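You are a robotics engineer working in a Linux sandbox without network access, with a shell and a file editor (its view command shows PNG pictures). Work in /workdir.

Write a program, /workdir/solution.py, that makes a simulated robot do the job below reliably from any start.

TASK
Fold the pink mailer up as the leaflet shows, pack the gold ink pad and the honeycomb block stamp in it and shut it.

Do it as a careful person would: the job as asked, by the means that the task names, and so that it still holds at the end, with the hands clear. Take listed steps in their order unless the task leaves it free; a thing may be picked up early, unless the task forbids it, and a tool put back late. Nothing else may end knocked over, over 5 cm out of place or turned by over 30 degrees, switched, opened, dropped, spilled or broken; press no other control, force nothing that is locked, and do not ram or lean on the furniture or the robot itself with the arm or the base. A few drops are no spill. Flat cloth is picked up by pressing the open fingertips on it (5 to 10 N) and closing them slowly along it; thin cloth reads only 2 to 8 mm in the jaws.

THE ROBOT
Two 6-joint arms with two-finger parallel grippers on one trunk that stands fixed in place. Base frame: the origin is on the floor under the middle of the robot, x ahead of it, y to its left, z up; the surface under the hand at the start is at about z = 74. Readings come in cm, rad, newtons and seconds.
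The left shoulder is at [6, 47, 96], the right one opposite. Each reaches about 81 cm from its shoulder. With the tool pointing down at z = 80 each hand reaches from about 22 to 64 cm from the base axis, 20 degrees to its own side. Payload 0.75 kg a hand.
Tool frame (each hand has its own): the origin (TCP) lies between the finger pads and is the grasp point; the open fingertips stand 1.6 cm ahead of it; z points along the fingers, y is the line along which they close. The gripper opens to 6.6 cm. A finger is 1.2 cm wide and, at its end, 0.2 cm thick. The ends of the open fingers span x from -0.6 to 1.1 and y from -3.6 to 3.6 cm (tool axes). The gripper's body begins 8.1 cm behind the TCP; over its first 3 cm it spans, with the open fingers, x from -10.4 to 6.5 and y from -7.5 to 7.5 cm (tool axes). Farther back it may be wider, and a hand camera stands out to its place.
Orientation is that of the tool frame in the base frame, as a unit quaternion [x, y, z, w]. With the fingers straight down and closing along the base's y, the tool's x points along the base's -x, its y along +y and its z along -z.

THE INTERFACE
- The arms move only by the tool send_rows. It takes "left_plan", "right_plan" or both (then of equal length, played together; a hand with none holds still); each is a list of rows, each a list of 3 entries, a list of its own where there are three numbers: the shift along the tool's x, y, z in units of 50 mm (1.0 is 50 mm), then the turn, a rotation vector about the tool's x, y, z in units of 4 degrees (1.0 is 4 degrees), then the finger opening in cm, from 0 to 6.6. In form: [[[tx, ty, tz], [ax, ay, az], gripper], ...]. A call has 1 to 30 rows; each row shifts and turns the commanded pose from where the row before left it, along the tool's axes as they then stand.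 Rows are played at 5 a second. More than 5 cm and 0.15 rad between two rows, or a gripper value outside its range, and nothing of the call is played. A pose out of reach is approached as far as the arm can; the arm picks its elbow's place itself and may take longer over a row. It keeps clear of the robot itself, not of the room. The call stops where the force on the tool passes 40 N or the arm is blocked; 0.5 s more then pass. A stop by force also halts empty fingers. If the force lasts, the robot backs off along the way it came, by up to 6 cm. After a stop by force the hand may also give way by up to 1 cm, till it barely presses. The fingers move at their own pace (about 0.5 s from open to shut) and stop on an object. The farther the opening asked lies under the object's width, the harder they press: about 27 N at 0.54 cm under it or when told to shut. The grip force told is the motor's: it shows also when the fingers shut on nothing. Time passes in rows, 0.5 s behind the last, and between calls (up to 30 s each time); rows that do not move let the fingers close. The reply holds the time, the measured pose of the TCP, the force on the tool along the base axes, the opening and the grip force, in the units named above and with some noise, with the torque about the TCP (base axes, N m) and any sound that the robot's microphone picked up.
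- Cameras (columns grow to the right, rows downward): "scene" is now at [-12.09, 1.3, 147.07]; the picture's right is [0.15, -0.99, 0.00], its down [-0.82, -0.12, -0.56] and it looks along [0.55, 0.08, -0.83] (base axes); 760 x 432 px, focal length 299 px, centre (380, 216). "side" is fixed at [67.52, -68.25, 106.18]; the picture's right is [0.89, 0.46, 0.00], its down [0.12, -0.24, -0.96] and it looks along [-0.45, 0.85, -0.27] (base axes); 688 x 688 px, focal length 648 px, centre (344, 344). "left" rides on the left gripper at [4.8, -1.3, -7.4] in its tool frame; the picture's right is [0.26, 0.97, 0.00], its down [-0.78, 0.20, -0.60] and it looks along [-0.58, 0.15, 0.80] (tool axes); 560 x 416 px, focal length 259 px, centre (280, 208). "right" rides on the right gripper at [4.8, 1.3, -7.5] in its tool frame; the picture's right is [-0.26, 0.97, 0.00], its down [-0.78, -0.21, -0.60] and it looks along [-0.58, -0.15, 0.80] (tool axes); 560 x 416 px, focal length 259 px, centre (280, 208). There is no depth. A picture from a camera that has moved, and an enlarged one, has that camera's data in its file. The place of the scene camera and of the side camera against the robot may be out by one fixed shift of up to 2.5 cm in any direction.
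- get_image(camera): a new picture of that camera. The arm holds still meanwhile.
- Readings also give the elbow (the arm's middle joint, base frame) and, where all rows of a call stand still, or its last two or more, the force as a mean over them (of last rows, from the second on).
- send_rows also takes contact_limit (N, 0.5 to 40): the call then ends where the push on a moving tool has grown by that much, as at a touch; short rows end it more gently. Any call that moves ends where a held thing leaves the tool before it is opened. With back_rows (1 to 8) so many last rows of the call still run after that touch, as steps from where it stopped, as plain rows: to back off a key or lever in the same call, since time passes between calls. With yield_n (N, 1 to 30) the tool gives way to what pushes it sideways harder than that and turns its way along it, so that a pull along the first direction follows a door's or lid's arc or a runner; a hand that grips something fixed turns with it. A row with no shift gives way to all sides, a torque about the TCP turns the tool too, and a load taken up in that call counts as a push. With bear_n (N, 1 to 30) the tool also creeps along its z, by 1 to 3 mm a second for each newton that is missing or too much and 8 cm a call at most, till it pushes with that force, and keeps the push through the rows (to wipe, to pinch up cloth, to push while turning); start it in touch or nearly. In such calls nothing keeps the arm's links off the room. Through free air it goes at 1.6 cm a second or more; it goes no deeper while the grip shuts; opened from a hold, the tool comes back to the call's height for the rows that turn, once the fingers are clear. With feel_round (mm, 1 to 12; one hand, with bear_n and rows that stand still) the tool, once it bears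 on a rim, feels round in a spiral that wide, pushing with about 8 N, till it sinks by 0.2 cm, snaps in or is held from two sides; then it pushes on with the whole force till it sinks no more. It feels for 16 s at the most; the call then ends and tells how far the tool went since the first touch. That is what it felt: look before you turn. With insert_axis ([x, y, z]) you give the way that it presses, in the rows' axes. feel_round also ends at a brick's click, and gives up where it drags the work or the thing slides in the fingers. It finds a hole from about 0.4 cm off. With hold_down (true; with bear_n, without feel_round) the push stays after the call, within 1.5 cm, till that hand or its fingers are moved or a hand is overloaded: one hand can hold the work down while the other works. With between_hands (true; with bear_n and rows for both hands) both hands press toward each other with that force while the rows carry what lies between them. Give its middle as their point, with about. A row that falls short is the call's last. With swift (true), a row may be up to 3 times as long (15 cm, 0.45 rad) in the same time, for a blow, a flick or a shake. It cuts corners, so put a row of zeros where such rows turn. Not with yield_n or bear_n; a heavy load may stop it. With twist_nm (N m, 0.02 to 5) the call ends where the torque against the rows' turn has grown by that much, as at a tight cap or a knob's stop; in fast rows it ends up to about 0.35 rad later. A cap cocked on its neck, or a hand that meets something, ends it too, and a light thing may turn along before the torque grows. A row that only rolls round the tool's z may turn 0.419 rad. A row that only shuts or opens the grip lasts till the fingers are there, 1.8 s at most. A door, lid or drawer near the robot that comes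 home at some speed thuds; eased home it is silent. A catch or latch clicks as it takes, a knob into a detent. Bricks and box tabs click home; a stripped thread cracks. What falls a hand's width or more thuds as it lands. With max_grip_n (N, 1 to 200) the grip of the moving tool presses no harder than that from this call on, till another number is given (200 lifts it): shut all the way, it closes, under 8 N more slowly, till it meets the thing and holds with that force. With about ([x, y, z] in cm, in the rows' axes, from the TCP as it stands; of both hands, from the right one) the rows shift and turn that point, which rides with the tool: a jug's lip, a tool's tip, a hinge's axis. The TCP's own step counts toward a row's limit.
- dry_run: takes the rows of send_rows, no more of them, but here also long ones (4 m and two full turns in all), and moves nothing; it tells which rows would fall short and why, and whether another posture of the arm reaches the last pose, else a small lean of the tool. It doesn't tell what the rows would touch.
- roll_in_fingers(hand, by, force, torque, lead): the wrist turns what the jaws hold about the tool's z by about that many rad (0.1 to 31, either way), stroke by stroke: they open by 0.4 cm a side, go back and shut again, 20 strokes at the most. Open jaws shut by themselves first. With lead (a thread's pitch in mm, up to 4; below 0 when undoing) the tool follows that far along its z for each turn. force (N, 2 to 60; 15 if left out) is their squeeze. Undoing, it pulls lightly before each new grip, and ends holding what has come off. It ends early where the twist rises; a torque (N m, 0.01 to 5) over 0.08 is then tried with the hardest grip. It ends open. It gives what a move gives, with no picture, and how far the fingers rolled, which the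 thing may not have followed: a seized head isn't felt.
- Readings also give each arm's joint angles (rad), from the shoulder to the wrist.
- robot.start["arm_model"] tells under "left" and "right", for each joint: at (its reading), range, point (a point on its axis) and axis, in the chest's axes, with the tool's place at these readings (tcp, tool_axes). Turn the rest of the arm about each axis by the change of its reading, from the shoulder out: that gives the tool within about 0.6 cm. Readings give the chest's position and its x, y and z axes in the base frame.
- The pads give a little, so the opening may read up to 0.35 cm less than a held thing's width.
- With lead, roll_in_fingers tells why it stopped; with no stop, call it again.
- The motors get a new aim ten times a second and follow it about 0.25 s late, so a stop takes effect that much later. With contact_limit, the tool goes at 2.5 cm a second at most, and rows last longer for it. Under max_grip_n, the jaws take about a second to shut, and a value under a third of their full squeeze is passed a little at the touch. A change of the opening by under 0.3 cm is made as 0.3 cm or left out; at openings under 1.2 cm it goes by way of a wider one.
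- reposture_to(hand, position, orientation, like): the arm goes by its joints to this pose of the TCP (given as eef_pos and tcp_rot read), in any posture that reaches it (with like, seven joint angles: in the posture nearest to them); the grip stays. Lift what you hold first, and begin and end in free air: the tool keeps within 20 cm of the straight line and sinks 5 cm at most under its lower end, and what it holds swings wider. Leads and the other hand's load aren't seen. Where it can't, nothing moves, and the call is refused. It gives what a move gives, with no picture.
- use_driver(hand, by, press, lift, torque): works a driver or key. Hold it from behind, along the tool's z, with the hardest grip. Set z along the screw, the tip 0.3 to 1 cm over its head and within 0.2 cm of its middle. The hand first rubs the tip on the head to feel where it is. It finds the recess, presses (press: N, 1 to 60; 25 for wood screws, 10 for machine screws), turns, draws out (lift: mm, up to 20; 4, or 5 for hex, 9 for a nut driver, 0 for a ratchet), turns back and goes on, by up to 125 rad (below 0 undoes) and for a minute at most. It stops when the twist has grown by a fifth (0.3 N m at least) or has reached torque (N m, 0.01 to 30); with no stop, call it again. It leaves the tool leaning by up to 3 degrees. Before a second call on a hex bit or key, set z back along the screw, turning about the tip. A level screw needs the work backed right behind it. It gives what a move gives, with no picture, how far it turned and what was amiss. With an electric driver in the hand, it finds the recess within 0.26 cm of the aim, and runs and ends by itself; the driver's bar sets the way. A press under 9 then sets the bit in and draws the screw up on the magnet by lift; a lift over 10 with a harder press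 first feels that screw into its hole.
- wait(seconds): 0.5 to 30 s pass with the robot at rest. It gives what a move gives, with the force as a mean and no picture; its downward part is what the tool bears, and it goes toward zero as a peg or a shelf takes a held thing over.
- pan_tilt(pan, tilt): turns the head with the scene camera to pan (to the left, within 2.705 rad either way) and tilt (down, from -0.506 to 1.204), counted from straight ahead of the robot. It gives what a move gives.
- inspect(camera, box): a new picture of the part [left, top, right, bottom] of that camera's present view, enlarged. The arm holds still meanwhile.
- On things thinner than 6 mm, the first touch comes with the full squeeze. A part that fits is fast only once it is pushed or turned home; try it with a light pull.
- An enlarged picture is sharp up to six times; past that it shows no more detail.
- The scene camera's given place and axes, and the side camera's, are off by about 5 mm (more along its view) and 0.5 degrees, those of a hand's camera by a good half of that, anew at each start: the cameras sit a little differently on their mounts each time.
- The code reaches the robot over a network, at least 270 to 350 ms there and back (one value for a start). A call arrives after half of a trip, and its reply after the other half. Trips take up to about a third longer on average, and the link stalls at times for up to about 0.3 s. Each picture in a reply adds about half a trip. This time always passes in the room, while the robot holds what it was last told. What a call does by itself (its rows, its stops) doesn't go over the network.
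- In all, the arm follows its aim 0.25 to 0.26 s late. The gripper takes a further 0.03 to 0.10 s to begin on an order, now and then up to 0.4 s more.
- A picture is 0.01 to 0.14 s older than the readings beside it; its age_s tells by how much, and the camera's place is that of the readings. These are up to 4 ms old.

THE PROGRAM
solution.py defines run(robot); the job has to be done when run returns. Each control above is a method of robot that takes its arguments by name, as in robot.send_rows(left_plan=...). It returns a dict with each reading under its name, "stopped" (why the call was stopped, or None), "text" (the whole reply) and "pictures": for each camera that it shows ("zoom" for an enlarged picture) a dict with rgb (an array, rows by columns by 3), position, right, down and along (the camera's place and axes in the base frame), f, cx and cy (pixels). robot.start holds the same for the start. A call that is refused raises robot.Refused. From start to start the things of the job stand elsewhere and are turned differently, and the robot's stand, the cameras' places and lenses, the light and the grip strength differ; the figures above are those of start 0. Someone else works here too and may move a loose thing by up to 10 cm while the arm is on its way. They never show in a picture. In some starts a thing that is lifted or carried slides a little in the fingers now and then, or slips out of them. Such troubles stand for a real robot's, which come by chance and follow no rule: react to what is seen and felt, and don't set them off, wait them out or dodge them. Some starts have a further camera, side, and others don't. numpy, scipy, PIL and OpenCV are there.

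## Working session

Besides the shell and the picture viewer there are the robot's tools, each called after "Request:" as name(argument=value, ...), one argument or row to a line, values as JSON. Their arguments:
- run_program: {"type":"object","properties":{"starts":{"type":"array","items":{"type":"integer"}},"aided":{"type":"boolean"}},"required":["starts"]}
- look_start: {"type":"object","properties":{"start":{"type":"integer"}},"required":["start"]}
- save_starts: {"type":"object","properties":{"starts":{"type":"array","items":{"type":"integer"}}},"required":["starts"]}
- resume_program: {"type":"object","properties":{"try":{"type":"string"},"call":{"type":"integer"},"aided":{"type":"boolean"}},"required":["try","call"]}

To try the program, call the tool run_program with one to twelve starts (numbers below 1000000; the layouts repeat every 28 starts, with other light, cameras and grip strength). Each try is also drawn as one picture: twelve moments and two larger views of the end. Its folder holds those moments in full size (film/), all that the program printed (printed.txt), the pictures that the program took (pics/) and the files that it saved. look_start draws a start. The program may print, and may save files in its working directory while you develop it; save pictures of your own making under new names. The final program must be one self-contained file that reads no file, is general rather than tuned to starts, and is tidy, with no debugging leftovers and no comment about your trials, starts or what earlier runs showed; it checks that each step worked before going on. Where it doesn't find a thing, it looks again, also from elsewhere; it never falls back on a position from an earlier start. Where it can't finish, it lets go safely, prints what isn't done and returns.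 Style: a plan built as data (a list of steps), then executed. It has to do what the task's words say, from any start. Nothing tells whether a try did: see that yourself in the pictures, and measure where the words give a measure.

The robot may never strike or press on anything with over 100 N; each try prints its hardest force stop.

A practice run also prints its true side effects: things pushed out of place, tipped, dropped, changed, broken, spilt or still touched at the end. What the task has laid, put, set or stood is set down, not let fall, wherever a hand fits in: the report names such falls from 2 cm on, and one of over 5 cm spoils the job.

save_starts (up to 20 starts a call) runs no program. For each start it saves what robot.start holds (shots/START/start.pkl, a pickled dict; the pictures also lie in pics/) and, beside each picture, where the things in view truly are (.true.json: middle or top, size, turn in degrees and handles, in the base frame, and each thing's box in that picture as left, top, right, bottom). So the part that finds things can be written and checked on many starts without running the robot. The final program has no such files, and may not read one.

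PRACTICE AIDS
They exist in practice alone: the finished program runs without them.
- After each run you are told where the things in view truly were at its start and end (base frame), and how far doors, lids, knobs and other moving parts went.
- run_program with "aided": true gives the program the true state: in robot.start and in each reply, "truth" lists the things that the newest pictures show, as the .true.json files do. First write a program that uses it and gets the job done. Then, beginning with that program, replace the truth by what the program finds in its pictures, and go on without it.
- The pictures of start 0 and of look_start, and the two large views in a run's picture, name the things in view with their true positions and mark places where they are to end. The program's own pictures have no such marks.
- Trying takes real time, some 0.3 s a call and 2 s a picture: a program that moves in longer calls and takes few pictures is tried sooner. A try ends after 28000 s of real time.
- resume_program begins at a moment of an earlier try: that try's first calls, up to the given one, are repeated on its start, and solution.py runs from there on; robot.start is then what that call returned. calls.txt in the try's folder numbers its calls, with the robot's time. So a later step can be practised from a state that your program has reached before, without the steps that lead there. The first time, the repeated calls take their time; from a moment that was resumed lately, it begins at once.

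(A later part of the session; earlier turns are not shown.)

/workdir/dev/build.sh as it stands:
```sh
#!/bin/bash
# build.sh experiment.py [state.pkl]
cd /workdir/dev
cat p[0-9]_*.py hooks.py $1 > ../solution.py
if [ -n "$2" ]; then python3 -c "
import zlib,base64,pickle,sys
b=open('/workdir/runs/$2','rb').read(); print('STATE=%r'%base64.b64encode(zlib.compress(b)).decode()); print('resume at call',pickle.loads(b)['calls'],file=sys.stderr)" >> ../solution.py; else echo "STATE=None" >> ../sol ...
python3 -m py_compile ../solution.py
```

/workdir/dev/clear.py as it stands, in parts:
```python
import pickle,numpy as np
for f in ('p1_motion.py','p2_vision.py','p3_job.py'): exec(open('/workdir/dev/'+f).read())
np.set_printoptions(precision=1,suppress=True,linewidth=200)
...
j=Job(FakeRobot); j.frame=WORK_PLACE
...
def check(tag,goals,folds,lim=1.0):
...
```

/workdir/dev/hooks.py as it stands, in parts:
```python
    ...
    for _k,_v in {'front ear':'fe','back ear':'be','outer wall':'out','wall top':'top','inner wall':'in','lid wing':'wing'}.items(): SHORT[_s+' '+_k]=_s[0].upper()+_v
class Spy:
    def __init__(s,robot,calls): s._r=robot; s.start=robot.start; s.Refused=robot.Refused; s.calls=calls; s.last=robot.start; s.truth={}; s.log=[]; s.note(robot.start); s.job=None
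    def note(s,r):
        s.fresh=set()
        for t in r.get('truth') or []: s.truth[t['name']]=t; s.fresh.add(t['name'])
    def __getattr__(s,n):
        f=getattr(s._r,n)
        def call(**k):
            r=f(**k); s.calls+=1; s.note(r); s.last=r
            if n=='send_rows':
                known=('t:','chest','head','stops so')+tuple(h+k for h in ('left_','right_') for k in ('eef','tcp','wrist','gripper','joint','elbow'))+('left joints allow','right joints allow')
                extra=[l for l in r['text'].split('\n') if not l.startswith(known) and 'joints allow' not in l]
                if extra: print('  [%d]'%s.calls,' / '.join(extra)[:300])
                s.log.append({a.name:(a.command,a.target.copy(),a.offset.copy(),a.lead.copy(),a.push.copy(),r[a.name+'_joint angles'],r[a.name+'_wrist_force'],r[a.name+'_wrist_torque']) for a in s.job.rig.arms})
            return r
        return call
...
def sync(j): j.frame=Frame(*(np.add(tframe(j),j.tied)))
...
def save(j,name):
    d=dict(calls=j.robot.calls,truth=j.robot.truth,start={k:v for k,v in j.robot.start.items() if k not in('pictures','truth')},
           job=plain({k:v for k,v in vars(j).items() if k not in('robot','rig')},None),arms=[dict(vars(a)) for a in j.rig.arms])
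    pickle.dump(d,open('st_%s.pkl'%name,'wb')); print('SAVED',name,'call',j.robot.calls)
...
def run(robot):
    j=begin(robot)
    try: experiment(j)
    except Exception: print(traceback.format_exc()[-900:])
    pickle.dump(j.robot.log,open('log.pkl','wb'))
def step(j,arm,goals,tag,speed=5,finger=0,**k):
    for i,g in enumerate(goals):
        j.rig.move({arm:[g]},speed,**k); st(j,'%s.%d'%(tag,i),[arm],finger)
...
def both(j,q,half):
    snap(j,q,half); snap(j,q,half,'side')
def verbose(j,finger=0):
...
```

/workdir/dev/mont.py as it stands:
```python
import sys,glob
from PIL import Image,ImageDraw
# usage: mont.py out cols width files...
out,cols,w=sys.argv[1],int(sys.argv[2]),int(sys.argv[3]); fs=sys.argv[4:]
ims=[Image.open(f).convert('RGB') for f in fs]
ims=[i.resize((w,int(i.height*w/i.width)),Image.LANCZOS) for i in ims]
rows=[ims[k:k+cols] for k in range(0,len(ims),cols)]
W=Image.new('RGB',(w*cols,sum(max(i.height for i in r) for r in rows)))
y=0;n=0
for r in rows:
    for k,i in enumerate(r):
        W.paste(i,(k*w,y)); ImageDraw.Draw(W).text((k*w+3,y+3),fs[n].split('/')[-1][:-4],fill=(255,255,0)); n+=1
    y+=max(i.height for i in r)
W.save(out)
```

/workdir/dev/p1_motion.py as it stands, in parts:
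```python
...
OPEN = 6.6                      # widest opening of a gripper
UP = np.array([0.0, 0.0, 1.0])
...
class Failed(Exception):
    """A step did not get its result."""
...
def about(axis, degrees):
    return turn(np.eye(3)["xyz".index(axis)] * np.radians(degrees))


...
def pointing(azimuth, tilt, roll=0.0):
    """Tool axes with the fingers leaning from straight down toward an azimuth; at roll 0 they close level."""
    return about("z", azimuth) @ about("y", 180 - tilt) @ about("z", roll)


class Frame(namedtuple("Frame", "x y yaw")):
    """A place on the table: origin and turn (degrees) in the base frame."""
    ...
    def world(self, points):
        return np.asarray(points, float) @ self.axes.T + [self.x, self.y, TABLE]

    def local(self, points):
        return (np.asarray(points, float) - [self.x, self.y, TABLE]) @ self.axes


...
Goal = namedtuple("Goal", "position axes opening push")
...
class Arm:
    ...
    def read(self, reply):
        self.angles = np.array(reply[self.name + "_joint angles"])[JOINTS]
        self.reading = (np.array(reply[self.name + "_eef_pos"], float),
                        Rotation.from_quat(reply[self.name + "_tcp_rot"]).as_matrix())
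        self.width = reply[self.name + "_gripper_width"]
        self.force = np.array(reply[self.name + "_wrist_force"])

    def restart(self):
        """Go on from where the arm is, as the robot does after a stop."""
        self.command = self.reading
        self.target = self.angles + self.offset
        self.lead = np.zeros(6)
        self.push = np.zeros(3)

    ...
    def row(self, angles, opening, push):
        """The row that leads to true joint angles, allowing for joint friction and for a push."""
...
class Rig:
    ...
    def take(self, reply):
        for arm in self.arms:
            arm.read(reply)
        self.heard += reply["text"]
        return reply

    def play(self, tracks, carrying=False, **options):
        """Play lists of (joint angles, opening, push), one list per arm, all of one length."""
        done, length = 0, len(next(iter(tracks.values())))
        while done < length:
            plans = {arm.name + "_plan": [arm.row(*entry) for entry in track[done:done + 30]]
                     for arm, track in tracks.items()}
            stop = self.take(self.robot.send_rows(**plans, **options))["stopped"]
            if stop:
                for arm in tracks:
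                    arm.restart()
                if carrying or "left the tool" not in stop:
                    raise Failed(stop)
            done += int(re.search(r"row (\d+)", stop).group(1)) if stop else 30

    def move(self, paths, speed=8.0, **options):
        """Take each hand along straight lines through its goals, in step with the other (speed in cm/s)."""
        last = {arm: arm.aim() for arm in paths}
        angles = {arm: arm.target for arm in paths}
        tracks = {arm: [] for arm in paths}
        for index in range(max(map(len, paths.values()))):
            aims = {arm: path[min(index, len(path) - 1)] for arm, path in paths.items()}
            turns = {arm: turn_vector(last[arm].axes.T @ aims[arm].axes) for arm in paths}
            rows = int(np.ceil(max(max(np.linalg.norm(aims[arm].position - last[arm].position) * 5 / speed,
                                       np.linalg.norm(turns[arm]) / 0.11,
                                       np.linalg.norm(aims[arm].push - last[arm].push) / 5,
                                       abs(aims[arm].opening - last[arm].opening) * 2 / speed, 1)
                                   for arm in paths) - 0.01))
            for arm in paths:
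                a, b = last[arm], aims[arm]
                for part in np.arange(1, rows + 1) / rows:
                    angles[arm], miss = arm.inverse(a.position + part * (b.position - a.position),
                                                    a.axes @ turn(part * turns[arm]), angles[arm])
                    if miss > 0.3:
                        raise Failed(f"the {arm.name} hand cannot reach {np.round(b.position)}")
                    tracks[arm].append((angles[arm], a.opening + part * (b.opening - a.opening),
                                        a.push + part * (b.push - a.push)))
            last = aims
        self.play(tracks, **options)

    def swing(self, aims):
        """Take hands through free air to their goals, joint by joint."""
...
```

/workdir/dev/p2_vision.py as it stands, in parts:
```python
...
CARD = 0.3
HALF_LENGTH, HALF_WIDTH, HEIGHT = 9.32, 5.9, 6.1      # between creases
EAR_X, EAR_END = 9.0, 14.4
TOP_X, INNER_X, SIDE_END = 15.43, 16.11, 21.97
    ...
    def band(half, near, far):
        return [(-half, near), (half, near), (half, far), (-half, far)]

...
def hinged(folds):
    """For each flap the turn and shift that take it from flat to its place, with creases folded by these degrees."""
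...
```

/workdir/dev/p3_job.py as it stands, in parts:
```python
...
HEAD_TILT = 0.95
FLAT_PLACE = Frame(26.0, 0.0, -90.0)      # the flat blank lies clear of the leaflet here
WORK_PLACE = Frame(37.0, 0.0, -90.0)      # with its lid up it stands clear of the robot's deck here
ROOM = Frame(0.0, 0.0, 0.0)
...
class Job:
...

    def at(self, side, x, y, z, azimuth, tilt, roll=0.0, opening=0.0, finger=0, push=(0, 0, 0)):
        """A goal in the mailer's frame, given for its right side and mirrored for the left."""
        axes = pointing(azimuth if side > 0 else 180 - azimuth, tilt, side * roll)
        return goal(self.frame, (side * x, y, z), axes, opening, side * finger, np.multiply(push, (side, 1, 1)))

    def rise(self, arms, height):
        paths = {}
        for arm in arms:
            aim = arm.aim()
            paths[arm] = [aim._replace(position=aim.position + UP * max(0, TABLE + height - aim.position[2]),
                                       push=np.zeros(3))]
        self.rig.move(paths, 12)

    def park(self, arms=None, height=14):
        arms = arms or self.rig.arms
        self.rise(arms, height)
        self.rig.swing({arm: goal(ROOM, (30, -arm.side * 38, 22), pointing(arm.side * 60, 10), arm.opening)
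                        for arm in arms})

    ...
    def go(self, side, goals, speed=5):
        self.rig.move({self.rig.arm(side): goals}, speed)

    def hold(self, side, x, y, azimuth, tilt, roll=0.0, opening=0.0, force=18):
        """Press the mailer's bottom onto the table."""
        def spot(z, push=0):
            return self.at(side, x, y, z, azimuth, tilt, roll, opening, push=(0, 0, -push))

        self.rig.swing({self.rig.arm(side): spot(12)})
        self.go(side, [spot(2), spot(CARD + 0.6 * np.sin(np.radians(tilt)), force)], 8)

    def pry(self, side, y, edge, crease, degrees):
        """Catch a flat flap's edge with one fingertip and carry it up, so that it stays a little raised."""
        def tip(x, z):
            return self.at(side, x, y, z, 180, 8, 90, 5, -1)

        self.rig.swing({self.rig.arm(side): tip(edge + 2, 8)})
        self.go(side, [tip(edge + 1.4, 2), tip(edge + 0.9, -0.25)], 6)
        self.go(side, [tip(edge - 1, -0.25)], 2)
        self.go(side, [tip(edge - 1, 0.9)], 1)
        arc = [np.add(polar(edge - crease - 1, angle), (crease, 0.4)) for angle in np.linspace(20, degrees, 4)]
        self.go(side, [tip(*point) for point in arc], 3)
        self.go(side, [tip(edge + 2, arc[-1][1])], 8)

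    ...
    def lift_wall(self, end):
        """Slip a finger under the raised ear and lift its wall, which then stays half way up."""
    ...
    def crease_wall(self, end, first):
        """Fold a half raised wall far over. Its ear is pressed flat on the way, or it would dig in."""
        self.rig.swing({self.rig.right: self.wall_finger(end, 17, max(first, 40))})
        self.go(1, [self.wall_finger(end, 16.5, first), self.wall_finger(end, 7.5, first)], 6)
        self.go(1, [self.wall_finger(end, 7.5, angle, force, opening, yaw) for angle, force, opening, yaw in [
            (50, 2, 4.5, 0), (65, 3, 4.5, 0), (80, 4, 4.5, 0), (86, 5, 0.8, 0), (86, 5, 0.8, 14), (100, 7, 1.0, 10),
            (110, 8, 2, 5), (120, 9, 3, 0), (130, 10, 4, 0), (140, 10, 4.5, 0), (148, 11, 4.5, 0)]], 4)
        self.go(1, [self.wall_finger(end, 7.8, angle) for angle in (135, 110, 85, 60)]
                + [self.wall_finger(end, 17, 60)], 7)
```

View /workdir/runs/021_start3/film.png

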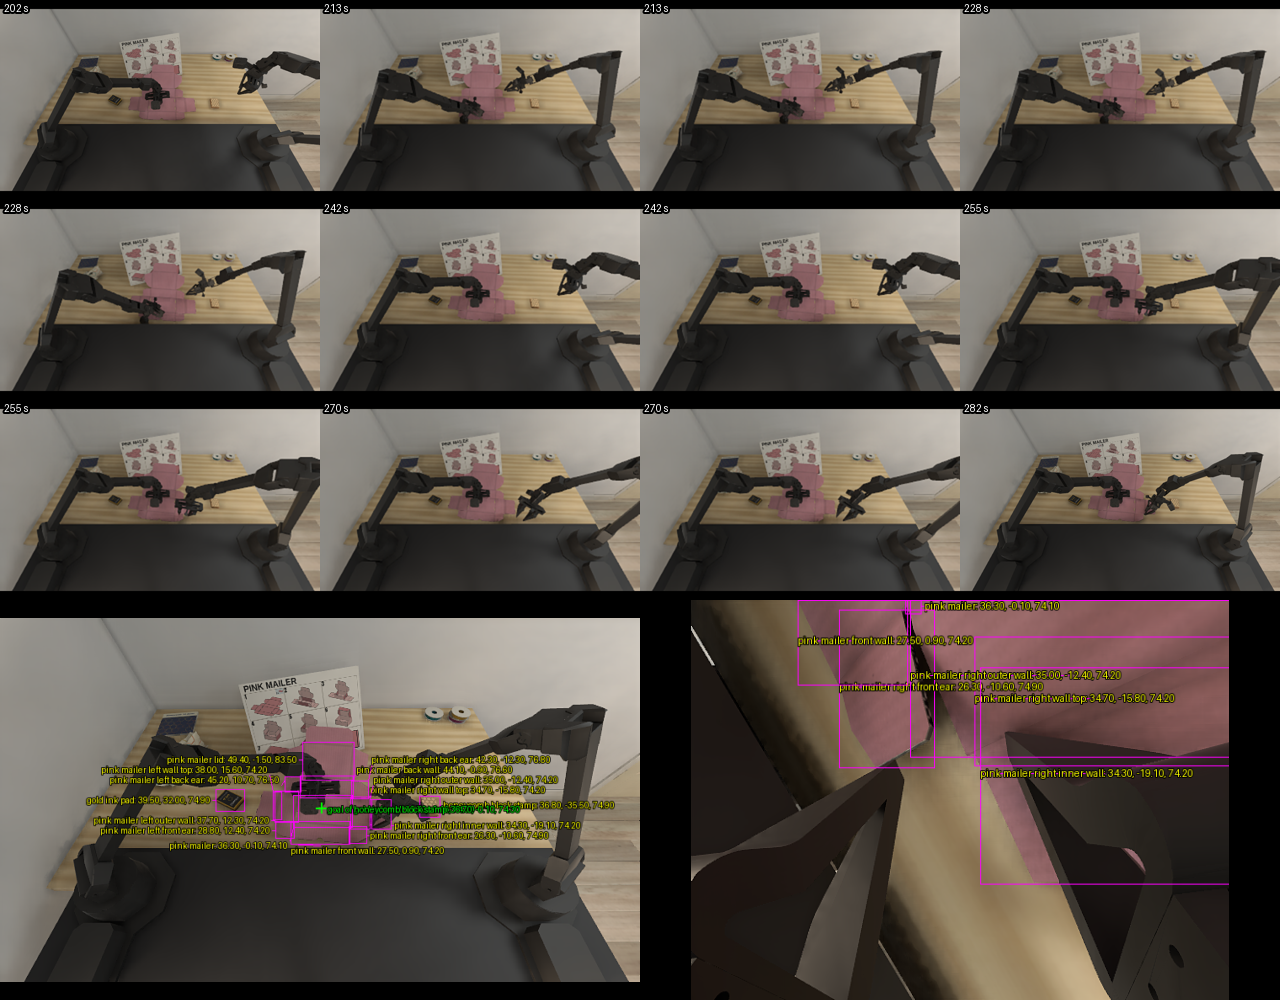

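```bash
cd /workdir/dev; python3 - <<'E'
s=open('p1_motion.py').read()
old=s[s.index('    def play(self'):s.index('    def move(self')]
new='''    def play(self, tracks, carrying=False, **options):
        """Play lists of (joint angles, opening, push), one list per arm, all of one length."""
        done, length = 0, len(next(iter(tracks.values())))
        while done < length:
            before = {arm: dict(vars(arm)) for arm in tracks}
            plans = {arm.name + "_plan": [arm.row(*entry) for entry in track[done:done + 30]]
                     for arm, track in tracks.items()}
            forecast = self.robot.dry_run(**plans)["text"]
            if "short by" in forecast:
                for arm in tracks:
                    vars(arm).update(before[arm])
                raise Failed(forecast)
            stop = self.take(self.robot.send_rows(**plans, **options))["stopped"]
            if stop:
                for arm in tracks:
                    arm.restart()
                if carrying or "left the tool" not in stop:
                    raise Failed(stop)
            done += int(re.search(r"row (\\d+)", stop).group(1)) if stop else 30

'''
s=s.replace(old,new)
open('p1_motion.py','w').write(s)
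s=open('p3_job.py').read()
s=s.replace("(86, 5, 0.8, 0), (86, 5, 0.8, 14), (100, 7, 1.0, 10),","(86, 4, 0.6, 0), (86, 4, 0.6, 26), (100, 6, 0.8, 18),").replace("(110, 8, 2, 5), (120, 9, 3, 0), (130, 10, 4, 0), (140, 10, 4.5, 0), (148, 11, 4.5, 0)]], 4)","(110, 8, 1.5, 8), (120, 9, 3, 0), (130, 10, 4, 0), (140, 10, 4.5, 0), (152, 11, 4.5, 0)]], 4)")
old=s[s.index('    def hold(self'):s.index('    def pry(self')]
new='''    def hold(self, side, x, y, azimuth, tilt, roll=0.0, opening=OPEN, force=18):
        """Press the mailer's bottom onto the table with both fingertips."""
        def spot(z, push=0):
            return self.at(side, x, y, z, azimuth, tilt, roll, opening, push=(0, 0, -push))

        self.rig.swing({self.rig.arm(side): spot(12)})
        self.go(side, [spot(2), spot(CARD + 0.6 * np.sin(np.radians(tilt)), force)], 8)

    def drag(self, side, place):
        """Take the mailer to a place with the hand that presses on it."""
        start, aim = self.frame, self.rig.arm(side).aim()
        point, axes = start.local(aim.position), start.axes.T @ aim.axes
        way = np.r_[np.subtract(place, start)[:2], 0]
        push = 4 * way / max(np.linalg.norm(way), 2) - 10 * UP
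        steps = [Frame(*(start + part * np.subtract(place, start))) for part in (0.25, 0.5, 0.75, 1)]
        self.go(side, [Goal(step.world(point), step.axes @ axes, aim.opening, push) for step in steps], 4)
        self.frame = place

'''
s=s.replace(old,new)
s=s.replace("FLAT_PLACE = Frame(26.0","FLAT_PLACE = Frame(27.0").replace("WORK_PLACE = Frame(37.0, 0.0, -90.0)","HALF_WAY = Frame(37.0, 0.0, -90.0)\nWORK_PLACE = Frame(41.0, 0.0, -90.0)")
open('p3_job.py','w').write(s)
s=open('hooks.py').read()
s=s.replace("r=f(**k); s.calls+=1; s.note(r); s.last=r","r=f(**k); s.calls+=1; s.note(r); s.last=r\n            if n=='dry_run' and r['text'][:25] not in SEEN: SEEN.add(r['text'][:25]); print('DRY',r['text'][:300],list(r))")
s=s.replace("class Spy:","SEEN=set()\nclass Spy:")
s=s.replace("except Exception: print(traceback.format_exc()[-900:])","except Failed as e: print('FAILED',str(e)[:300],[(f.name,f.lineno) for f in traceback.extract_tb(e.__traceback__)][1:])\n    except Exception: print(traceback.format_exc()[-900:])")
s=s.replace("def note(s,r):\n        s.fresh=set()","def note(s,r):\n        if r.get('truth'): s.fresh=set()")
s=s.replace("s.log=[]; s.note","s.log=[]; s.fresh=set(); s.note")
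open('hooks.py','w').write(s)
E
cat > x4.py <<'E'
def experiment(j):
    R=j.rig.right; L=j.rig.left; verbose(j,-1)
    j.hold(-1,0,-2.5,270,5); sync(j)
    j.pry(1,8.6,EAR_END,EAR_X,50); sync(j)
    j.lift_wall(1); j.rise([R],8); sync(j)
    j.drag(-1,HALF_WAY); j.rise([L],12); sync(j); save(j,'slid')
    j.hold(-1,1,-1.5,125,45,180); sync(j)
    j.crease_wall(1,25); j.rise([R],8); sync(j); save(j,'back')
    j.drag(-1,WORK_PLACE); j.rise([L],12); sync(j)
    j.hold(-1,1,2,90,8,180); sync(j)
    j.pry(1,-8.6,EAR_END,EAR_X,50); sync(j)
    j.lift_wall(-1); sync(j)
    j.crease_wall(-1,25)
    j.park(); sync(j); save(j,'walls'); both(j,(0,4,8),20)
E
./build.sh x4.py 009_start3/st_flat.pkl
```

```text
resume at call 69
```

Request:
resume_program(
  try="009_start3",
  call=69,
  aided=true,
)

```text
start 3: the program ran to its end; ended at 309 s after 94 calls; force stops 0; side effects: none; picture: runs/022_start3/film.png
truly, at the start (base frame, cm): pink mailer middle [29.5, 0.7, 74.1], turned -120.0 degrees; gold ink pad middle [39.5, 32.0, 74.9], turned 152.0 degrees; pink mailer inside top [29.8, 0.5, 74.3], turned -120.0 degrees; honeycomb block stamp middle [36.8, -35.5, 74.9], turned -96.0 degrees; pink mailer right lid wing middle [39.8, -17.2, 74.1], turned to 0.0 degrees (shut 90.0, open 0.0); pink mailer right back ear middle [31.4, -13.8, 74.1], turned to 0.0 degrees (shut 90.0, open 0.0); pink mailer lid middle [44.9, -8.1, 74.1], turned to -0.0 degrees (shut 90.0, open 0.0); pink mailer left front ear middle [27.6, 15.2, 74.1], turned to -0.0 degrees (shut 90.0, open 0.0); pink mailer left outer wall middle [35.6, 11.5, 74.1], turned to -0.0 degrees (shut 90.0, open 0.0); pink mailer left wall top middle [37.3, 14.4, 74.1], turned to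 0.0 degrees (shut 90.0, open 0.0); pink mailer back wall middle [37.3, -3.7, 74.1], turned to -0.0 degrees (shut 90.0, open 0.0); pink mailer left inner wall middle [39.0, 17.3, 74.1], turned to 0.0 degrees (shut 90.0, open 0.0); pink mailer tuck flap middle [52.2, -12.3, 74.1], turned to -0.0 degrees (shut 90.0, open 0.0); pink mailer right outer wall middle [23.3, -10.1, 74.1], turned to -0.0 degrees (shut 90.0, open 0.0); pink mailer right wall top middle [21.7, -13.0, 74.1], turned to 0.0 degrees (shut 90.0, open 0.0); pink mailer right inner wall middle [20.0, -15.9, 74.1], turned to 0.0 degrees (shut 90.0, open 0.0)
truly, at the end (base frame, cm): pink mailer middle [40.6, 0.2, 74.1], turned -94.0 degrees; gold ink pad middle [39.5, 32.0, 74.9], turned 152.0 degrees; pink mailer inside top [41.0, 0.2, 74.3], turned -94.0 degrees; honeycomb block stamp middle [36.8, -35.5, 74.9], turned -96.0 degrees; pink mailer right inner wall middle [39.2, -18.8, 74.2], turned to 0.0 degrees (shut 90.0, open 0.0); pink mailer left inner wall middle [42.0, 19.3, 74.2], turned to -0.0 degrees (shut 90.0, open 0.0); pink mailer left front ear middle [34.4, 12.3, 76.9], turned to -13.4 degrees (shut 90.0, open 0.0); pink mailer left wall top middle [41.8, 16.0, 74.2], turned to -0.0 degrees (shut 90.0, open 0.0); pink mailer right wall top middle [39.5, -15.5, 74.2], turned to 0.7 degrees (shut 90.0, open 0.0); pink mailer right front ear middle [33.2, -10.8, 77.0], turned to -3.2 degrees (shut 90.0, open 0.0); pink mailer left outer wall middle [41.6, 12.6, 74.2], turned to 0.1 degrees (shut 90.0, open 0.0); pink mailer right outer wall middle [39.7, -12.1, 74.2], turned to 0.0 degrees (shut 90.0, open 0.0); pink mailer right lid wing middle [51.4, -11.0, 84.7], turned to -5.4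 degrees (shut 90.0, open 0.0); pink mailer right back ear middle [47.0, -11.9, 76.8], turned to 0.4 degrees (shut 90.0, open 0.0); pink mailer left lid wing middle [52.7, 9.8, 84.8], turned to 0.1 degrees (shut 90.0, open 0.0); pink mailer left back ear middle [48.7, 11.3, 76.7], turned to -0.3 degrees (shut 90.0, open 0.0)
truly, parts that move: pink mailer right lid wing turns from 90 (shut) to 0 (open) degrees: 0 at the start, -7.1 to 0 on the way, -5.4 at the end; pink mailer right back ear turns from 90 (shut) to 0 (open) degrees: 0 at the start, -2.5 to 45.1 on the way, 0.4 at the end; pink mailer lid turns from 90 (shut) to 0 (open) degrees: -0 at the start, -10.3 to 0.2 on the way, -0.1 at the end; pink mailer left front ear turns from 90 (shut) to 0 (open) degrees: -0 at the start, -30 to 0.2 on the way, -13.4 at the end; pink mailer left outer wall turns from 90 (shut) to 0 (open) degrees: -0 at the start, -0 to 0.6 on the way, 0.1 at the end; pink mailer left wall top turns from 90 (shut) to 0 (open) degrees: 0 at the start, -0.1 to 0 on the way, -0 at the end; pink mailer back wall turns from 90 (shut) to 0 (open) degrees: -0 at the start, -0 to 132.7 on the way, 63 at the end; pink mailer left inner wall turns from 90 (shut) to 0 (open) degrees: 0 at the start, 0 to 0 on the way, -0 at the end
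0.5  2.2] e[0.7 0.7 0. ] F[ 6 -6  2] w4.51
113 crease_wall | B=133 lid=-10 Rbe=-2 Rwing=-6 | ([36.3, -1.2, 74.1], -93.0, 0) r[8.  3.  3.2] e[0.4 0.9 0.8] F[ 2  6 17] w4.66
115 crease_wall | B=69 lid?=-10 Rwing=-6 | ([36.3, -1.3, 74.1], -93.0, 0) r[17.   7.9  3.8] e[ 0.  -0.2 -0.3] F[-3  5 -5] w4.54
117 rise | B=69 lid?=-10 Rwing=-6 | ([36.3, -1.3, 74.1], -93.0, 0) r[16.9  7.9  5.6] e[-0.1 -0.2 -0.2] F[-2  5 -5] w4.54
SAVED back call 117
119 drag | B=64 lid?=-10 Rwing=-6 | ([40.3, -1.2, 74.1], -93.0, 0) l[1.  0.6 0.6] e[ 0.9 -0.9 -0.1] F[-3 -7 14] w6.58
121 rise | B=64 Rwing=-6 | ([40.7, -0.5, 74.1], -93.0, 0) l[ 1.  -2.6 10.3] e[-0.3  0.5 -0.5] F[-1  1 -5] w6.58
125 hold | B=64 Rwing=-6 | ([40.7, -0.5, 74.1], -93.0, 0) l[1.9 1.8 0.5] e[-0.4 -0.2  0.1] F[-11  -9  27] w6.48
129 pry | B=64 Rwing?=-6 | ([40.7, -0.5, 74.1], -93.0, 0) r[15.1 -8.5  0. ] e[-0.2  0.1  0.3] F[ 5 -4  2] w5.04
131 pry | B=64 Rwing?=-6 | ([40.7, -0.5, 74.1], -93.0, 0) r[14.5 -8.4 -0. ] e[0.9 0.2 0.2] F[16 -7 11] w5.16
133 pry | B=64 Rfe=4 Rwing?=-6 | ([40.8, -0.5, 74.1], -93.0, 0) r[14.4 -8.4  0.3] e[ 0.9  0.2 -0.6] F[ 5  1 -5] w5.11
135 pry | B=64 Rfe=52 Rwing?=-6 | ([40.8, -0.5, 74.1], -93.0, 0) r[12.5 -8.2  3.6] e[ 0.6  0.4 -0.2] F[ 3  1 -2] w5.06
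137 pry | B=64 Rfe=23 Rwing?=-6 | ([40.8, -0.5, 74.1], -93.0, 0) r[16.5 -8.6  3.5] e[ 0.  -0.  -0.2] F[-6  4 -3] w5.04
141 lift_wall | B=64 Rfe=30 Rwing?=-6 | ([40.8, -0.5, 74.1], -93.0, 0) r[ 10.9 -10.1   0.4] e[-0.1  0.2  0.2] F[ 5 -3  3] w4.56
143 lift_wall | B=64 F=2 Rfe=45 Rwing?=-6 | ([40.8, -0.5, 74.1], -93.0, 0) r[ 9.1 -9.8  0. ] e[ 0.8  0.5 -0.1] F[19 -8 13] w4.56
145 lift_wall | B=64 F=95 Rfe=24 Rwing?=-6 | ([41.1, -0.4, 74.1], -94.0, 0) r[ 8.1 -5.4  4.7] e[-0.   0.4  0.2] F[  7 -11   3] w4.61
147 lift_wall | B=64 F=48 Rfe=24 Rwing?=-6 | ([41.1, -0.5, 74.1], -94.0, 0) r[16.8 -9.9  2.4] e[-0.2 -0.   0.1] F[-3  3 -6] w4.54
151 crease_wall | B=64 F=48 Rfe=34 Rwing?=-6 | ([41.1, -0.5, 74.1], -94.0, 0) r[ 7.3 -9.8  2.5] e[-0.2  0.1  0.3] F[ 6 -3  2] w4.56
155 crease_wall | B=64 F=146 Lfe=-24 Rfe=-25 Rwing=-5 | ([41.3, -0.5, 74.1], -94.0, 0) r[ 7.3 -1.9  2.7] e[-0.2  0.1  0.4] F[ 11 -12  21] w4.54
157 crease_wall | B=64 F=78 Lfe=-13 Rfe=-3 Rwing?=-5 | ([41.3, -0.5, 74.1], -94.0, 0) r[16.9 -8.2  4.4] e[-0.1 -0.2  0.3] F[-4  3 -5] w4.37
159 rise | B=63 F=78 Lfe?=-13 Rfe=-3 Rwing=-5 | ([40.6, 0.2, 74.1], -94.0, 0) l[ 2.2  2.1 11.6] e[-0.   0.4 -0.8] F[11 10 -2] w6.58 r[17.1 -8.  12. ] e[0.1 0.1 0.1] F[-1 -1 -6] w4.37
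SAVED walls call 161
```

```bash
cd /workdir; head -18 runs/022_start3/printed.txt | cut -c1-420; python3 dev/mont.py dev/m1.png 2 600 $(ls runs/022_start3/pics/*zoom.png | tail -2)
```

```text
DRY every row is in reach ['stopped', 'text', 'every row is in reach', 'truth', 'pictures']
73 hold |  | ([26.7, 1.0, 74.1], -96.0, 0) l[ 3.  -2.8  0.5] e[-0.2 -0.3  0.2] F[-10  -4  29] w6.43
77 pry |  | ([26.7, 1.0, 74.1], -96.0, 0) r[15.3  8.8 -0. ] e[-0.   0.2  0.2] F[ 7 -4  6] w4.99
79 pry |  | ([26.7, 1.0, 74.1], -96.0, 0) r[14.4  8.9 -0. ] e[0.9 0.3 0.2] F[14 -7  8] w5.09
81 pry | Rbe=4 | ([26.7, 1.0, 74.1], -95.0, 0) r[14.4  8.9  0.4] e[ 0.9  0.3 -0.6] F[ 3  2 -6] w5.06
83 pry | Rbe=37 | ([26.7, 1.0, 74.1], -95.0, 0) r[13.3  8.9  3.3] e[ 1.3  0.3 -0.6] F[12 -3  2] w5.14
85 pry | Rbe=14 | ([26.7, 1.0, 74.1], -95.0, 0) r[16.3  8.4  3.6] e[-0.1 -0.2 -0.2] F[-7  3 -4] w4.99
89 lift_wall | Rbe=30 | ([26.7, 0.9, 74.1], -95.0, 0) r[11.  10.4  0.4] e[0.  0.1 0.3] F[ 5 -4  2] w4.49
91 lift_wall | Rbe=45 | ([26.8, 0.9, 74.1], -95.0, 0) r[ 9.2 10.8  0.1] e[ 0.9  0.5 -0. ] F[17 -8 10] w4.54
93 lift_wall | B=81 Rbe=25 Rwing=-7 | ([26.8, 0.9, 74.1], -95.0, 0) r[9.3 6.7 4.4] e[ 1.   0.9 -0.2] F[ 3 10 -3] w4.56
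95 lift_wall | B=35 Rbe=21 | ([26.8, 0.9, 74.1], -95.0, 0) r[16.9  9.7  2.3] e[-0.1 -0.2  0. ] F[-4  4 -6] w4.49
97 rise | B=35 Rbe=21 | ([26.8, 0.9, 74.1], -95.0, 0) r[17.1  9.9  5.1] e[ 0.1 -0.  -0.1] F[-3  4 -6] w4.49
99 drag | B=31 Rbe=20 | ([35.9, -1.3, 74.1], -90.0, 0) l[4.7 7.  0.5] e[ 1.2 -0.8  0.1] F[ -6 -11  15] w6.58
101 rise | B=31 Rbe=20 | ([36.5, -0.8, 74.2], -91.0, 0) l[ 2.8 -2.   9.6] e[-0.3  0.6 -0.7] F[ 1  1 -4] w6.58
SAVED slid call 101
105 hold | B=31 Rbe=20 | ([36.6, -0.8, 74.1], -91.0, 0) l[ 1.7 -3.5  0.6] e[ 0.  -0.2 -0.1] F[-10  -6  26] w6.55
109 crease_wall | B=36 Rbe=32 | ([36.6, -0.9, 74.1], -91.0, 0) r[ 8.3 10.5  2.2] e[0.7 0.7 0. ] F[ 6 -6  2] w4.51
113 crease_wall | B=133 lid=-10 Rbe=-2 Rwing=-6 | ([36.3, -1.2, 74.1], -93.0, 0) r[8.  3.  3.2] e[0.4 0.9 0.8] F[ 2  6 17] w4.66
```

View /workdir/dev/m1.png

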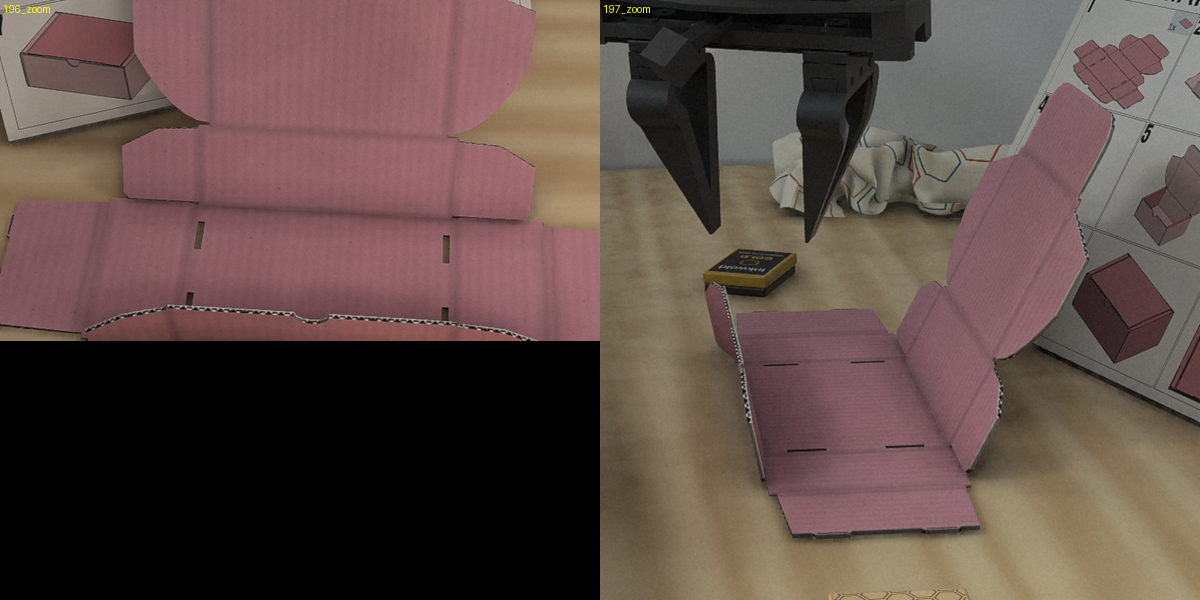

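```bash
cd /workdir/dev
cat >> p3_job.py <<'E'

    def ear_finger(self, side, end, wall, angle, force=0.0):
        """A hand with its shut fingers on the outside of an ear."""
        name = "back" if end > 0 else "front"
        axes, shift = hinged({name: wall, (name + " ear", 1): angle})[name + " ear", 1]
        azimuth = np.interp(angle, (50, 130), (180, 150)) if end > 0 else 180
        return self.at(side, *(axes @ [EAR_X + 4.2, end * (HALF_WIDTH + 3), -0.3] + shift), azimuth, 45,
                       push=force * axes[:, 2])

    def fold_ear(self, side, end, wall):
        start = self.ear_finger(side, end, wall, -25)
        outside = start._replace(position=start.position + self.frame.axes @ [4 * side, 0, 1])
        self.rig.swing({self.rig.arm(side): outside._replace(position=outside.position + 4 * UP)})
        self.go(side, [outside, start], 7)
        self.go(side, [self.ear_finger(side, end, np.interp(angle, (0, 40), (wall, wall + 8)), angle, 1 + angle / 70)
                       for angle in np.linspace(0, 150, 11)], 5)
        self.go(side, [self.ear_finger(side, end, wall, angle) for angle in (120, 90, 60, 40)], 7)
        self.rise([self.rig.arm(side)], 12)

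    def roll_fingers(self, side, outer, inner, force=0.0):
        """A hand with one fingertip outside the outer wall and one on the inner wall (degrees folded)."""
        places = hinged({("outer", 1): outer, ("top", 1): inner / 2, ("inner", 1): inner / 2})
        low = places["outer", 1][0] @ [HALF_LENGTH + np.interp(inner, (90, 150), (4.4, 2.8)), 0, -0.1]
        high = places["inner", 1][0] @ [INNER_X + 4.0, 0, -0.1]
        low, high = low + places["outer", 1][1], high + places["inner", 1][1]
        tilt = np.degrees(np.arctan2(high[2] - low[2], low[0] - high[0]))
        return self.at(side, *high, 180, np.clip(tilt, 0, 50), -90, min(np.linalg.norm(high - low), OPEN), -1)
E
cat > c2.py <<'E'
exec(open('clear.py').read())
base={'back':70,'front':78}
for s in (1,):
  H=j.at(-s,2,0,.4,180,12,180,2)
  for end in (1,-1):
    n='back' if end>0 else 'front'
    for a in (-25,30,60,90,120,150):
        f=dict(base); f[n+' ear',s]=a
        if end<0: f['back ear',s]=78
        check('ear %d %d'%(end,a),{-s:H,s:j.ear_finger(s,end,base[n],a)},f,.6)
f0={'back':80,'front':80,**{(n+' ear',s):90 for n in('back','front') for s in(-1,1)},('outer',-1):90,('top',-1):90,('inner',-1):90}
H=j.at(-1,2.5,-2,.4,180,20,180,2)
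for o,i in ((40,15),(60,30),(75,45),(88,60),(90,90),(90,120),(90,150),(90,180)):
    g=j.roll_fingers(1,o,i); check('roll %d %d o=%.1f t=%d'%(o,i,g.opening,np.degrees(np.arccos(-g.axes[2,2]))),{-1:H,1:g},{**f0,('outer',1):o,('top',1):i/2,('inner',1):i/2},.6)
E
python3 c2.py
```

```text
ear 1 -25 | L q=[ 49  52  67  10  52 134], R q=[  24   47   86   64   46 -113], f-1/back earR THRU, f+1/back earR THRU, hands 12.7
ear 1 30 | L q=[ 49  52  67  10  52 134], R q=[  25   41   96   68   44 -117], f-1/back earR -0.1, f+1/back earR THRU, hands 12.3
ear 1 60 | L q=[ 49  52  67  10  52 134], R q=[  28   38  101   73   39 -117], f-1/back earR -0.1, f+1/back earR -0.1, hands 10.6
ear 1 90 | L q=[ 49  52  67  10  52 134], R q=[  34   35  106   87   28 -118], f-1/back earR -0.1, f+1/back earR -0.1, hands 8.5
ear 1 120 | L q=[ 49  52  67  10  52 134], R q=[  40   35  106  102   17 -121], f-1/back earR -0.1, f+1/back earR -0.0, hands 6.1
ear 1 150 | L q=[ 49  52  67  10  52 134], R q=[  41   38  102  103   13 -117], f-1/back earR -0.0, f+1/back earR 0.1, hands 4.5
ear -1 -25 | L q=[ 49  52  67  10  52 134], R q=[  36   30  126   98   35 -144], f-1/front earR THRU, f+1/front earR -0.1, hands 13.8
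ear -1 30 | L q=[ 49  52  67  10  52 134], R q=[  32   31  119   87   37 -135], f-1/front earR -0.1, f+1/front earR 0.0, hands 12.9
ear -1 60 | L q=[ 49  52  67  10  52 134], R q=[  33   33  114   83   37 -129], f-1/front earR -0.1, f+1/front earR -0.1, hands 11.1
ear -1 90 | L q=[ 49  52  67  10  52 134], R q=[  34   34  110   81   36 -125], f-1/front earR -0.1, f+1/front earR -0.1, hands 9.1
ear -1 120 | L q=[ 49  52  67  10  52 134], R q=[  37   35  107   81   35 -122], f-1/front earR -0.0, f+1/front earR -0.1, hands 7.2
ear -1 150 | L q=[ 49  52  67  10  52 134], R q=[  40   36  107   84   33 -122], f-1/front earR 0.2, f+1/front earR -0.0, hands 6.2
roll 40 15 o=6.4 t=50 | L q=[ 48  46  81  21  40 124], R q=[ 18  32 116  79  48 133], f-1/innerR -0.1, hands 16.8
roll 60 30 o=6.4 t=50 | L q=[ 48  46  81  21  40 124], R q=[ 24  29 113  78  46 141], f-1/innerR -0.0, hands 12.4
roll 75 45 o=6.2 t=50 | L q=[ 48  46  81  21  40 124], R q=[ 29  31 109  79  43 146], f-1/innerR 0.1, hands 8.6
roll 88 60 o=6.0 t=50 | L q=[ 48  46  81  21  40 124], R q=[ 33  35 104  80  41 148], f-1/innerR 0.1, f+1/outerR 0.2, hands 5.8
roll 90 90 o=5.3 t=27 | L q=[ 48  46  81  21  40 124], R q=[  41   35   92   33   39 -163], f-1/innerR 0.1, f+1/outerR 0.1, hands 4.8
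roll 90 120 o=4.6 t=13 | L q=[ 48  46  81  21  40 124], R q=[  45   40   82   13   49 -143], f-1/innerR 0.1, f+1/back earR 0.6, f+1/front earR 0.6, f+1/outerR 0.1, hands 3.1
roll 90 150 o=3.1 t=2 | L q=[ 48  46  81  21  40 124], R q=[  47   45   74    2   59 -134], f-1/innerR 0.1, f+1/back earR 0.5, f+1/front earR 0.5, f+1/outerR 0.1, f+1/topR 0.4, hands 1.1
roll 90 180 o=1.4 t=0 | L q=[ 48  46  81  21  40 124], R q=[  47   46   74    0   60 -133], f-1/back earR 0.5, f-1/front earR 0.5, f-1/topR 0.4, f-1/innerR 0.1, f+1/outerR 0.3, f+1/topR 0.5, hands 1.3
```

```bash
cd /workdir/dev; python3 - <<'E'
s=open('p3_job.py').read()
s=s.replace("""finger=0, push=(0, 0, 0)):
        \"\"\"A goal in the mailer's frame""","""finger=0, push=(0, 0, 0), nod=0.0):
        \"\"\"A goal in the mailer's frame""")
s=s.replace("axes = pointing(azimuth if side > 0 else 180 - azimuth, tilt, side * roll)\n","axes = pointing(azimuth if side > 0 else 180 - azimuth, tilt, side * roll) @ about(\"y\", nod)\n")
s=s.replace("np.clip(tilt, 0, 50), -90, min(np.linalg.norm(high - low), OPEN), -1)","np.clip(tilt, 0, 42), -90, min(np.linalg.norm(high - low), OPEN), -1,\n                       nod=np.interp(tilt, (0, 40), (15, 30)))")
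s=s.replace("""        return self.at(side, *(axes @ [EAR_X + 4.2, end * (HALF_WIDTH + 3), -0.3] + shift), azimuth, 45,
                       push=force * axes[:, 2])""","""        return self.at(side, *(axes @ [EAR_X + 4.2, end * (HALF_WIDTH + 3), -0.3] + shift), azimuth,
                       np.interp(angle, (50, 130), (45, 33)), push=force * axes[:, 2])""")
open('p3_job.py','w').write(s)
E
sed -i 's/for a in (-25,30,60,90,120,150)/for a in (90,120,150)/' c2.py; python3 c2.py
```

```text
ear 1 90 | L q=[ 49  52  67  10  52 134], R q=[ 35  35 103  67  26 -98], f-1/back earR -0.1, f+1/back earR -0.1, hands 8.1
ear 1 120 | L q=[ 49  52  67  10  52 134], R q=[ 41  35  99  44  18 -62], f-1/back earR -0.1, f+1/back earR -0.1, hands 5.3
ear 1 150 | L q=[ 49  52  67  10  52 134], R q=[ 43  39  93  29  19 -42], f-1/back earR -0.1, f+1/back earR -0.0, hands 3.3
ear -1 90 | L q=[ 49  52  67  10  52 134], R q=[  36   33  107   68   33 -111], f-1/front earR -0.1, f+1/front earR -0.1, hands 8.7
ear -1 120 | L q=[ 49  52  67  10  52 134], R q=[ 40  34 103  55  32 -95], f-1/front earR -0.1, f+1/front earR -0.1, hands 6.4
ear -1 150 | L q=[ 49  52  67  10  52 134], R q=[ 44  35 101  52  30 -89], f-1/front earR 0.1, f+1/front earR -0.1, hands 5.1
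roll 40 15 o=6.4 t=49 | L q=[ 48  46  81  21  40 124], R q=[ 32  23 135 153  29  74], f-1/innerR THRU, hands 16.7
roll 60 30 o=6.4 t=49 | L q=[ 48  46  81  21  40 124], R q=[ 39  21 130 158  21  75], f-1/innerR -0.1, hands 12.2
roll 75 45 o=6.2 t=49 | L q=[ 48  46  81  21  40 124], R q=[ 44  23 124 166  17  71], f-1/innerR -0.1, hands 8.4
roll 88 60 o=6.0 t=49 | L q=[ 48  46  81  21  40 124], R q=None, f-1/innerR -0.1, f+1/outerR 0.6, hands 5.6
roll 90 90 o=5.3 t=36 | L q=[ 48  46  81  21  40 124], R q=[ 50  29 108 -30   7 -95], f-1/innerR -0.1, f+1/front earR 0.6, f+1/outerR -0.0, hands 4.7
roll 90 120 o=4.6 t=24 | L q=[ 48  46  81  21  40 124], R q=[  52   34   97  -17   27 -112], f-1/innerR -0.0, f+1/front earR 0.5, f+1/outerR 0.1, hands 3.0
roll 90 150 o=3.1 t=16 | L q=[ 48  46  81  21  40 124], R q=[  53   39   87  -16   43 -116], f-1/innerR 0.0, f+1/back earR 0.5, f+1/front earR 0.4, f+1/outerR 0.1, f+1/topR 0.4, hands 1.0
roll 90 180 o=1.4 t=14 | L q=[ 48  46  81  21  40 124], R q=[  52   40   86  -17   45 -117], f-1/back earR 0.5, f-1/front earR 0.5, f-1/topR 0.3, f-1/innerR 0.1, f+1/outerR 0.3, f+1/topR 0.5, hands 1.3
```

```bash
cd /workdir/dev; python3 - <<'E'
s=open('p3_job.py').read()
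s=s.replace("np.clip(tilt, 0, 42), -90, min(np.linalg.norm(high - low), OPEN), -1,\n                       nod=np.interp(tilt, (0, 40), (15, 30)))","np.clip(tilt, 0, 22), -90, min(np.linalg.norm(high - low), OPEN), -1, nod=8)")
s+='''
    def raise_side(self, side):
        """Catch a side flap's edge and carry it up, so that it stays half raised."""
        def tip(x, z, tilt=8):
            return self.at(side, x, 0, z, 180, tilt, 90, 5, -1)

        def on_edge(angle):
            axes, shift = hinged({("outer", 1): angle, ("top", 1): 0.28 * angle, ("inner", 1): 0.28 * angle})["inner", 1]
            x, _, z = axes @ [SIDE_END - np.interp(angle, (0, 40), (1, 1.5)), 0, 0.1] + shift
            return tip(x, z, np.interp(angle, (5, 40), (8, 25)))

        self.rig.swing({self.rig.arm(side): tip(SIDE_END + 2, 8)})
        self.go(side, [tip(SIDE_END + 1.4, 2), tip(SIDE_END + 0.9, -0.25)], 6)
        self.go(side, [tip(SIDE_END - 1, -0.25)], 2)
        self.go(side, [tip(SIDE_END - 1, 0.9)], 1)
        self.go(side, [on_edge(angle) for angle in np.linspace(8, 40, 5)], 3)
        self.go(side, [on_edge(angle) for angle in np.linspace(48, 80, 5)], 5)
        self.go(side, [tip(12, 14, 25), tip(20, 15, 25)], 8)
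'''
open('p3_job.py','w').write(s)
E
cat > c2.py <<'E'
exec(open('clear.py').read())
f0={'back':80,'front':80,**{(n+' ear',s):90 for n in('back','front') for s in(-1,1)},('outer',-1):90,('top',-1):90,('inner',-1):90}
for fr in ((41,0,-84),(41,0,-96)):
 j.frame=Frame(*fr); H=j.at(-1,3,-2,.4,180,18,180,2)
 for o,i in ((40,20),(75,45),(90,90),(90,150)):
    g=j.roll_fingers(1,o,i); check('roll %d %d o=%.1f t=%d'%(o,i,g.opening,np.degrees(np.arccos(-g.axes[2,2]))),{-1:H,1:g},{**f0,('outer',1):o,('top',1):i/2,('inner',1):i/2},.6)
E
python3 c2.py
cat > x5.py <<'E'
def experiment(j):
    R=j.rig.right; L=j.rig.left; verbose(j,0)
    for s in (1,-1):
        j.hold(-s,1.5,0,180,12,180,4); sync(j)
        j.fold_ear(s,1,64); sync(j)
        j.fold_ear(s,-1,77); j.park(); sync(j)
    save(j,'ears'); both(j,(0,4,8),20)
    j.hold(-1,3,-2,180,18,180,2); sync(j); j.finger=-1
    j.raise_side(1); sync(j); save(j,'raised'); both(j,(8,0,6),18)
E
./build.sh x5.py 022_start3/st_walls.pkl
```

```text
roll 40 20 o=6.4 t=23 | L q=[ 50  45  82  16  39 134], R q=None, f-1/innerR -0.1, hands 16.3
roll 75 45 o=6.2 t=23 | L q=[ 50  45  82  16  39 134], R q=[  38   27   98   23   38 -162], f-1/innerR -0.1, hands 8.6
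roll 90 90 o=5.3 t=23 | L q=[ 50  45  82  16  39 134], R q=[  43   34   92   21   36 -157], f-1/innerR 0.0, f+1/outerR 0.3, hands 4.6
roll 90 150 o=3.1 t=8 | L q=[ 50  45  82  16  39 134], R q=[  49   42   80   -5   50 -134], f-1/innerR 0.1, f+1/back earR 0.5, f+1/front earR 0.5, f+1/outerR 0.1, f+1/topR 0.4, hands 1.2
roll 40 20 o=6.4 t=23 | L q=[ 48  47  79  19  44 119], R q=[  34   18  119   28   24 -162], f-1/innerR -0.1, hands 16.3
roll 75 45 o=6.2 t=23 | L q=[ 48  47  79  19  44 119], R q=[  43   23  106   16   31 -142], f-1/innerR -0.1, hands 8.6
roll 90 90 o=5.3 t=23 | L q=[ 48  47  79  19  44 119], R q=[  47   31   97   13   30 -136], f-1/innerR 0.0, f+1/outerR 0.3, hands 4.6
roll 90 150 o=3.1 t=8 | L q=[ 48  47  79  19  44 119], R q=[  51   41   82   -7   51 -119], f-1/innerR 0.1, f+1/back earR 0.5, f+1/front earR 0.5, f+1/outerR 0.1, f+1/topR 0.4, hands 1.2resume at call 161
```

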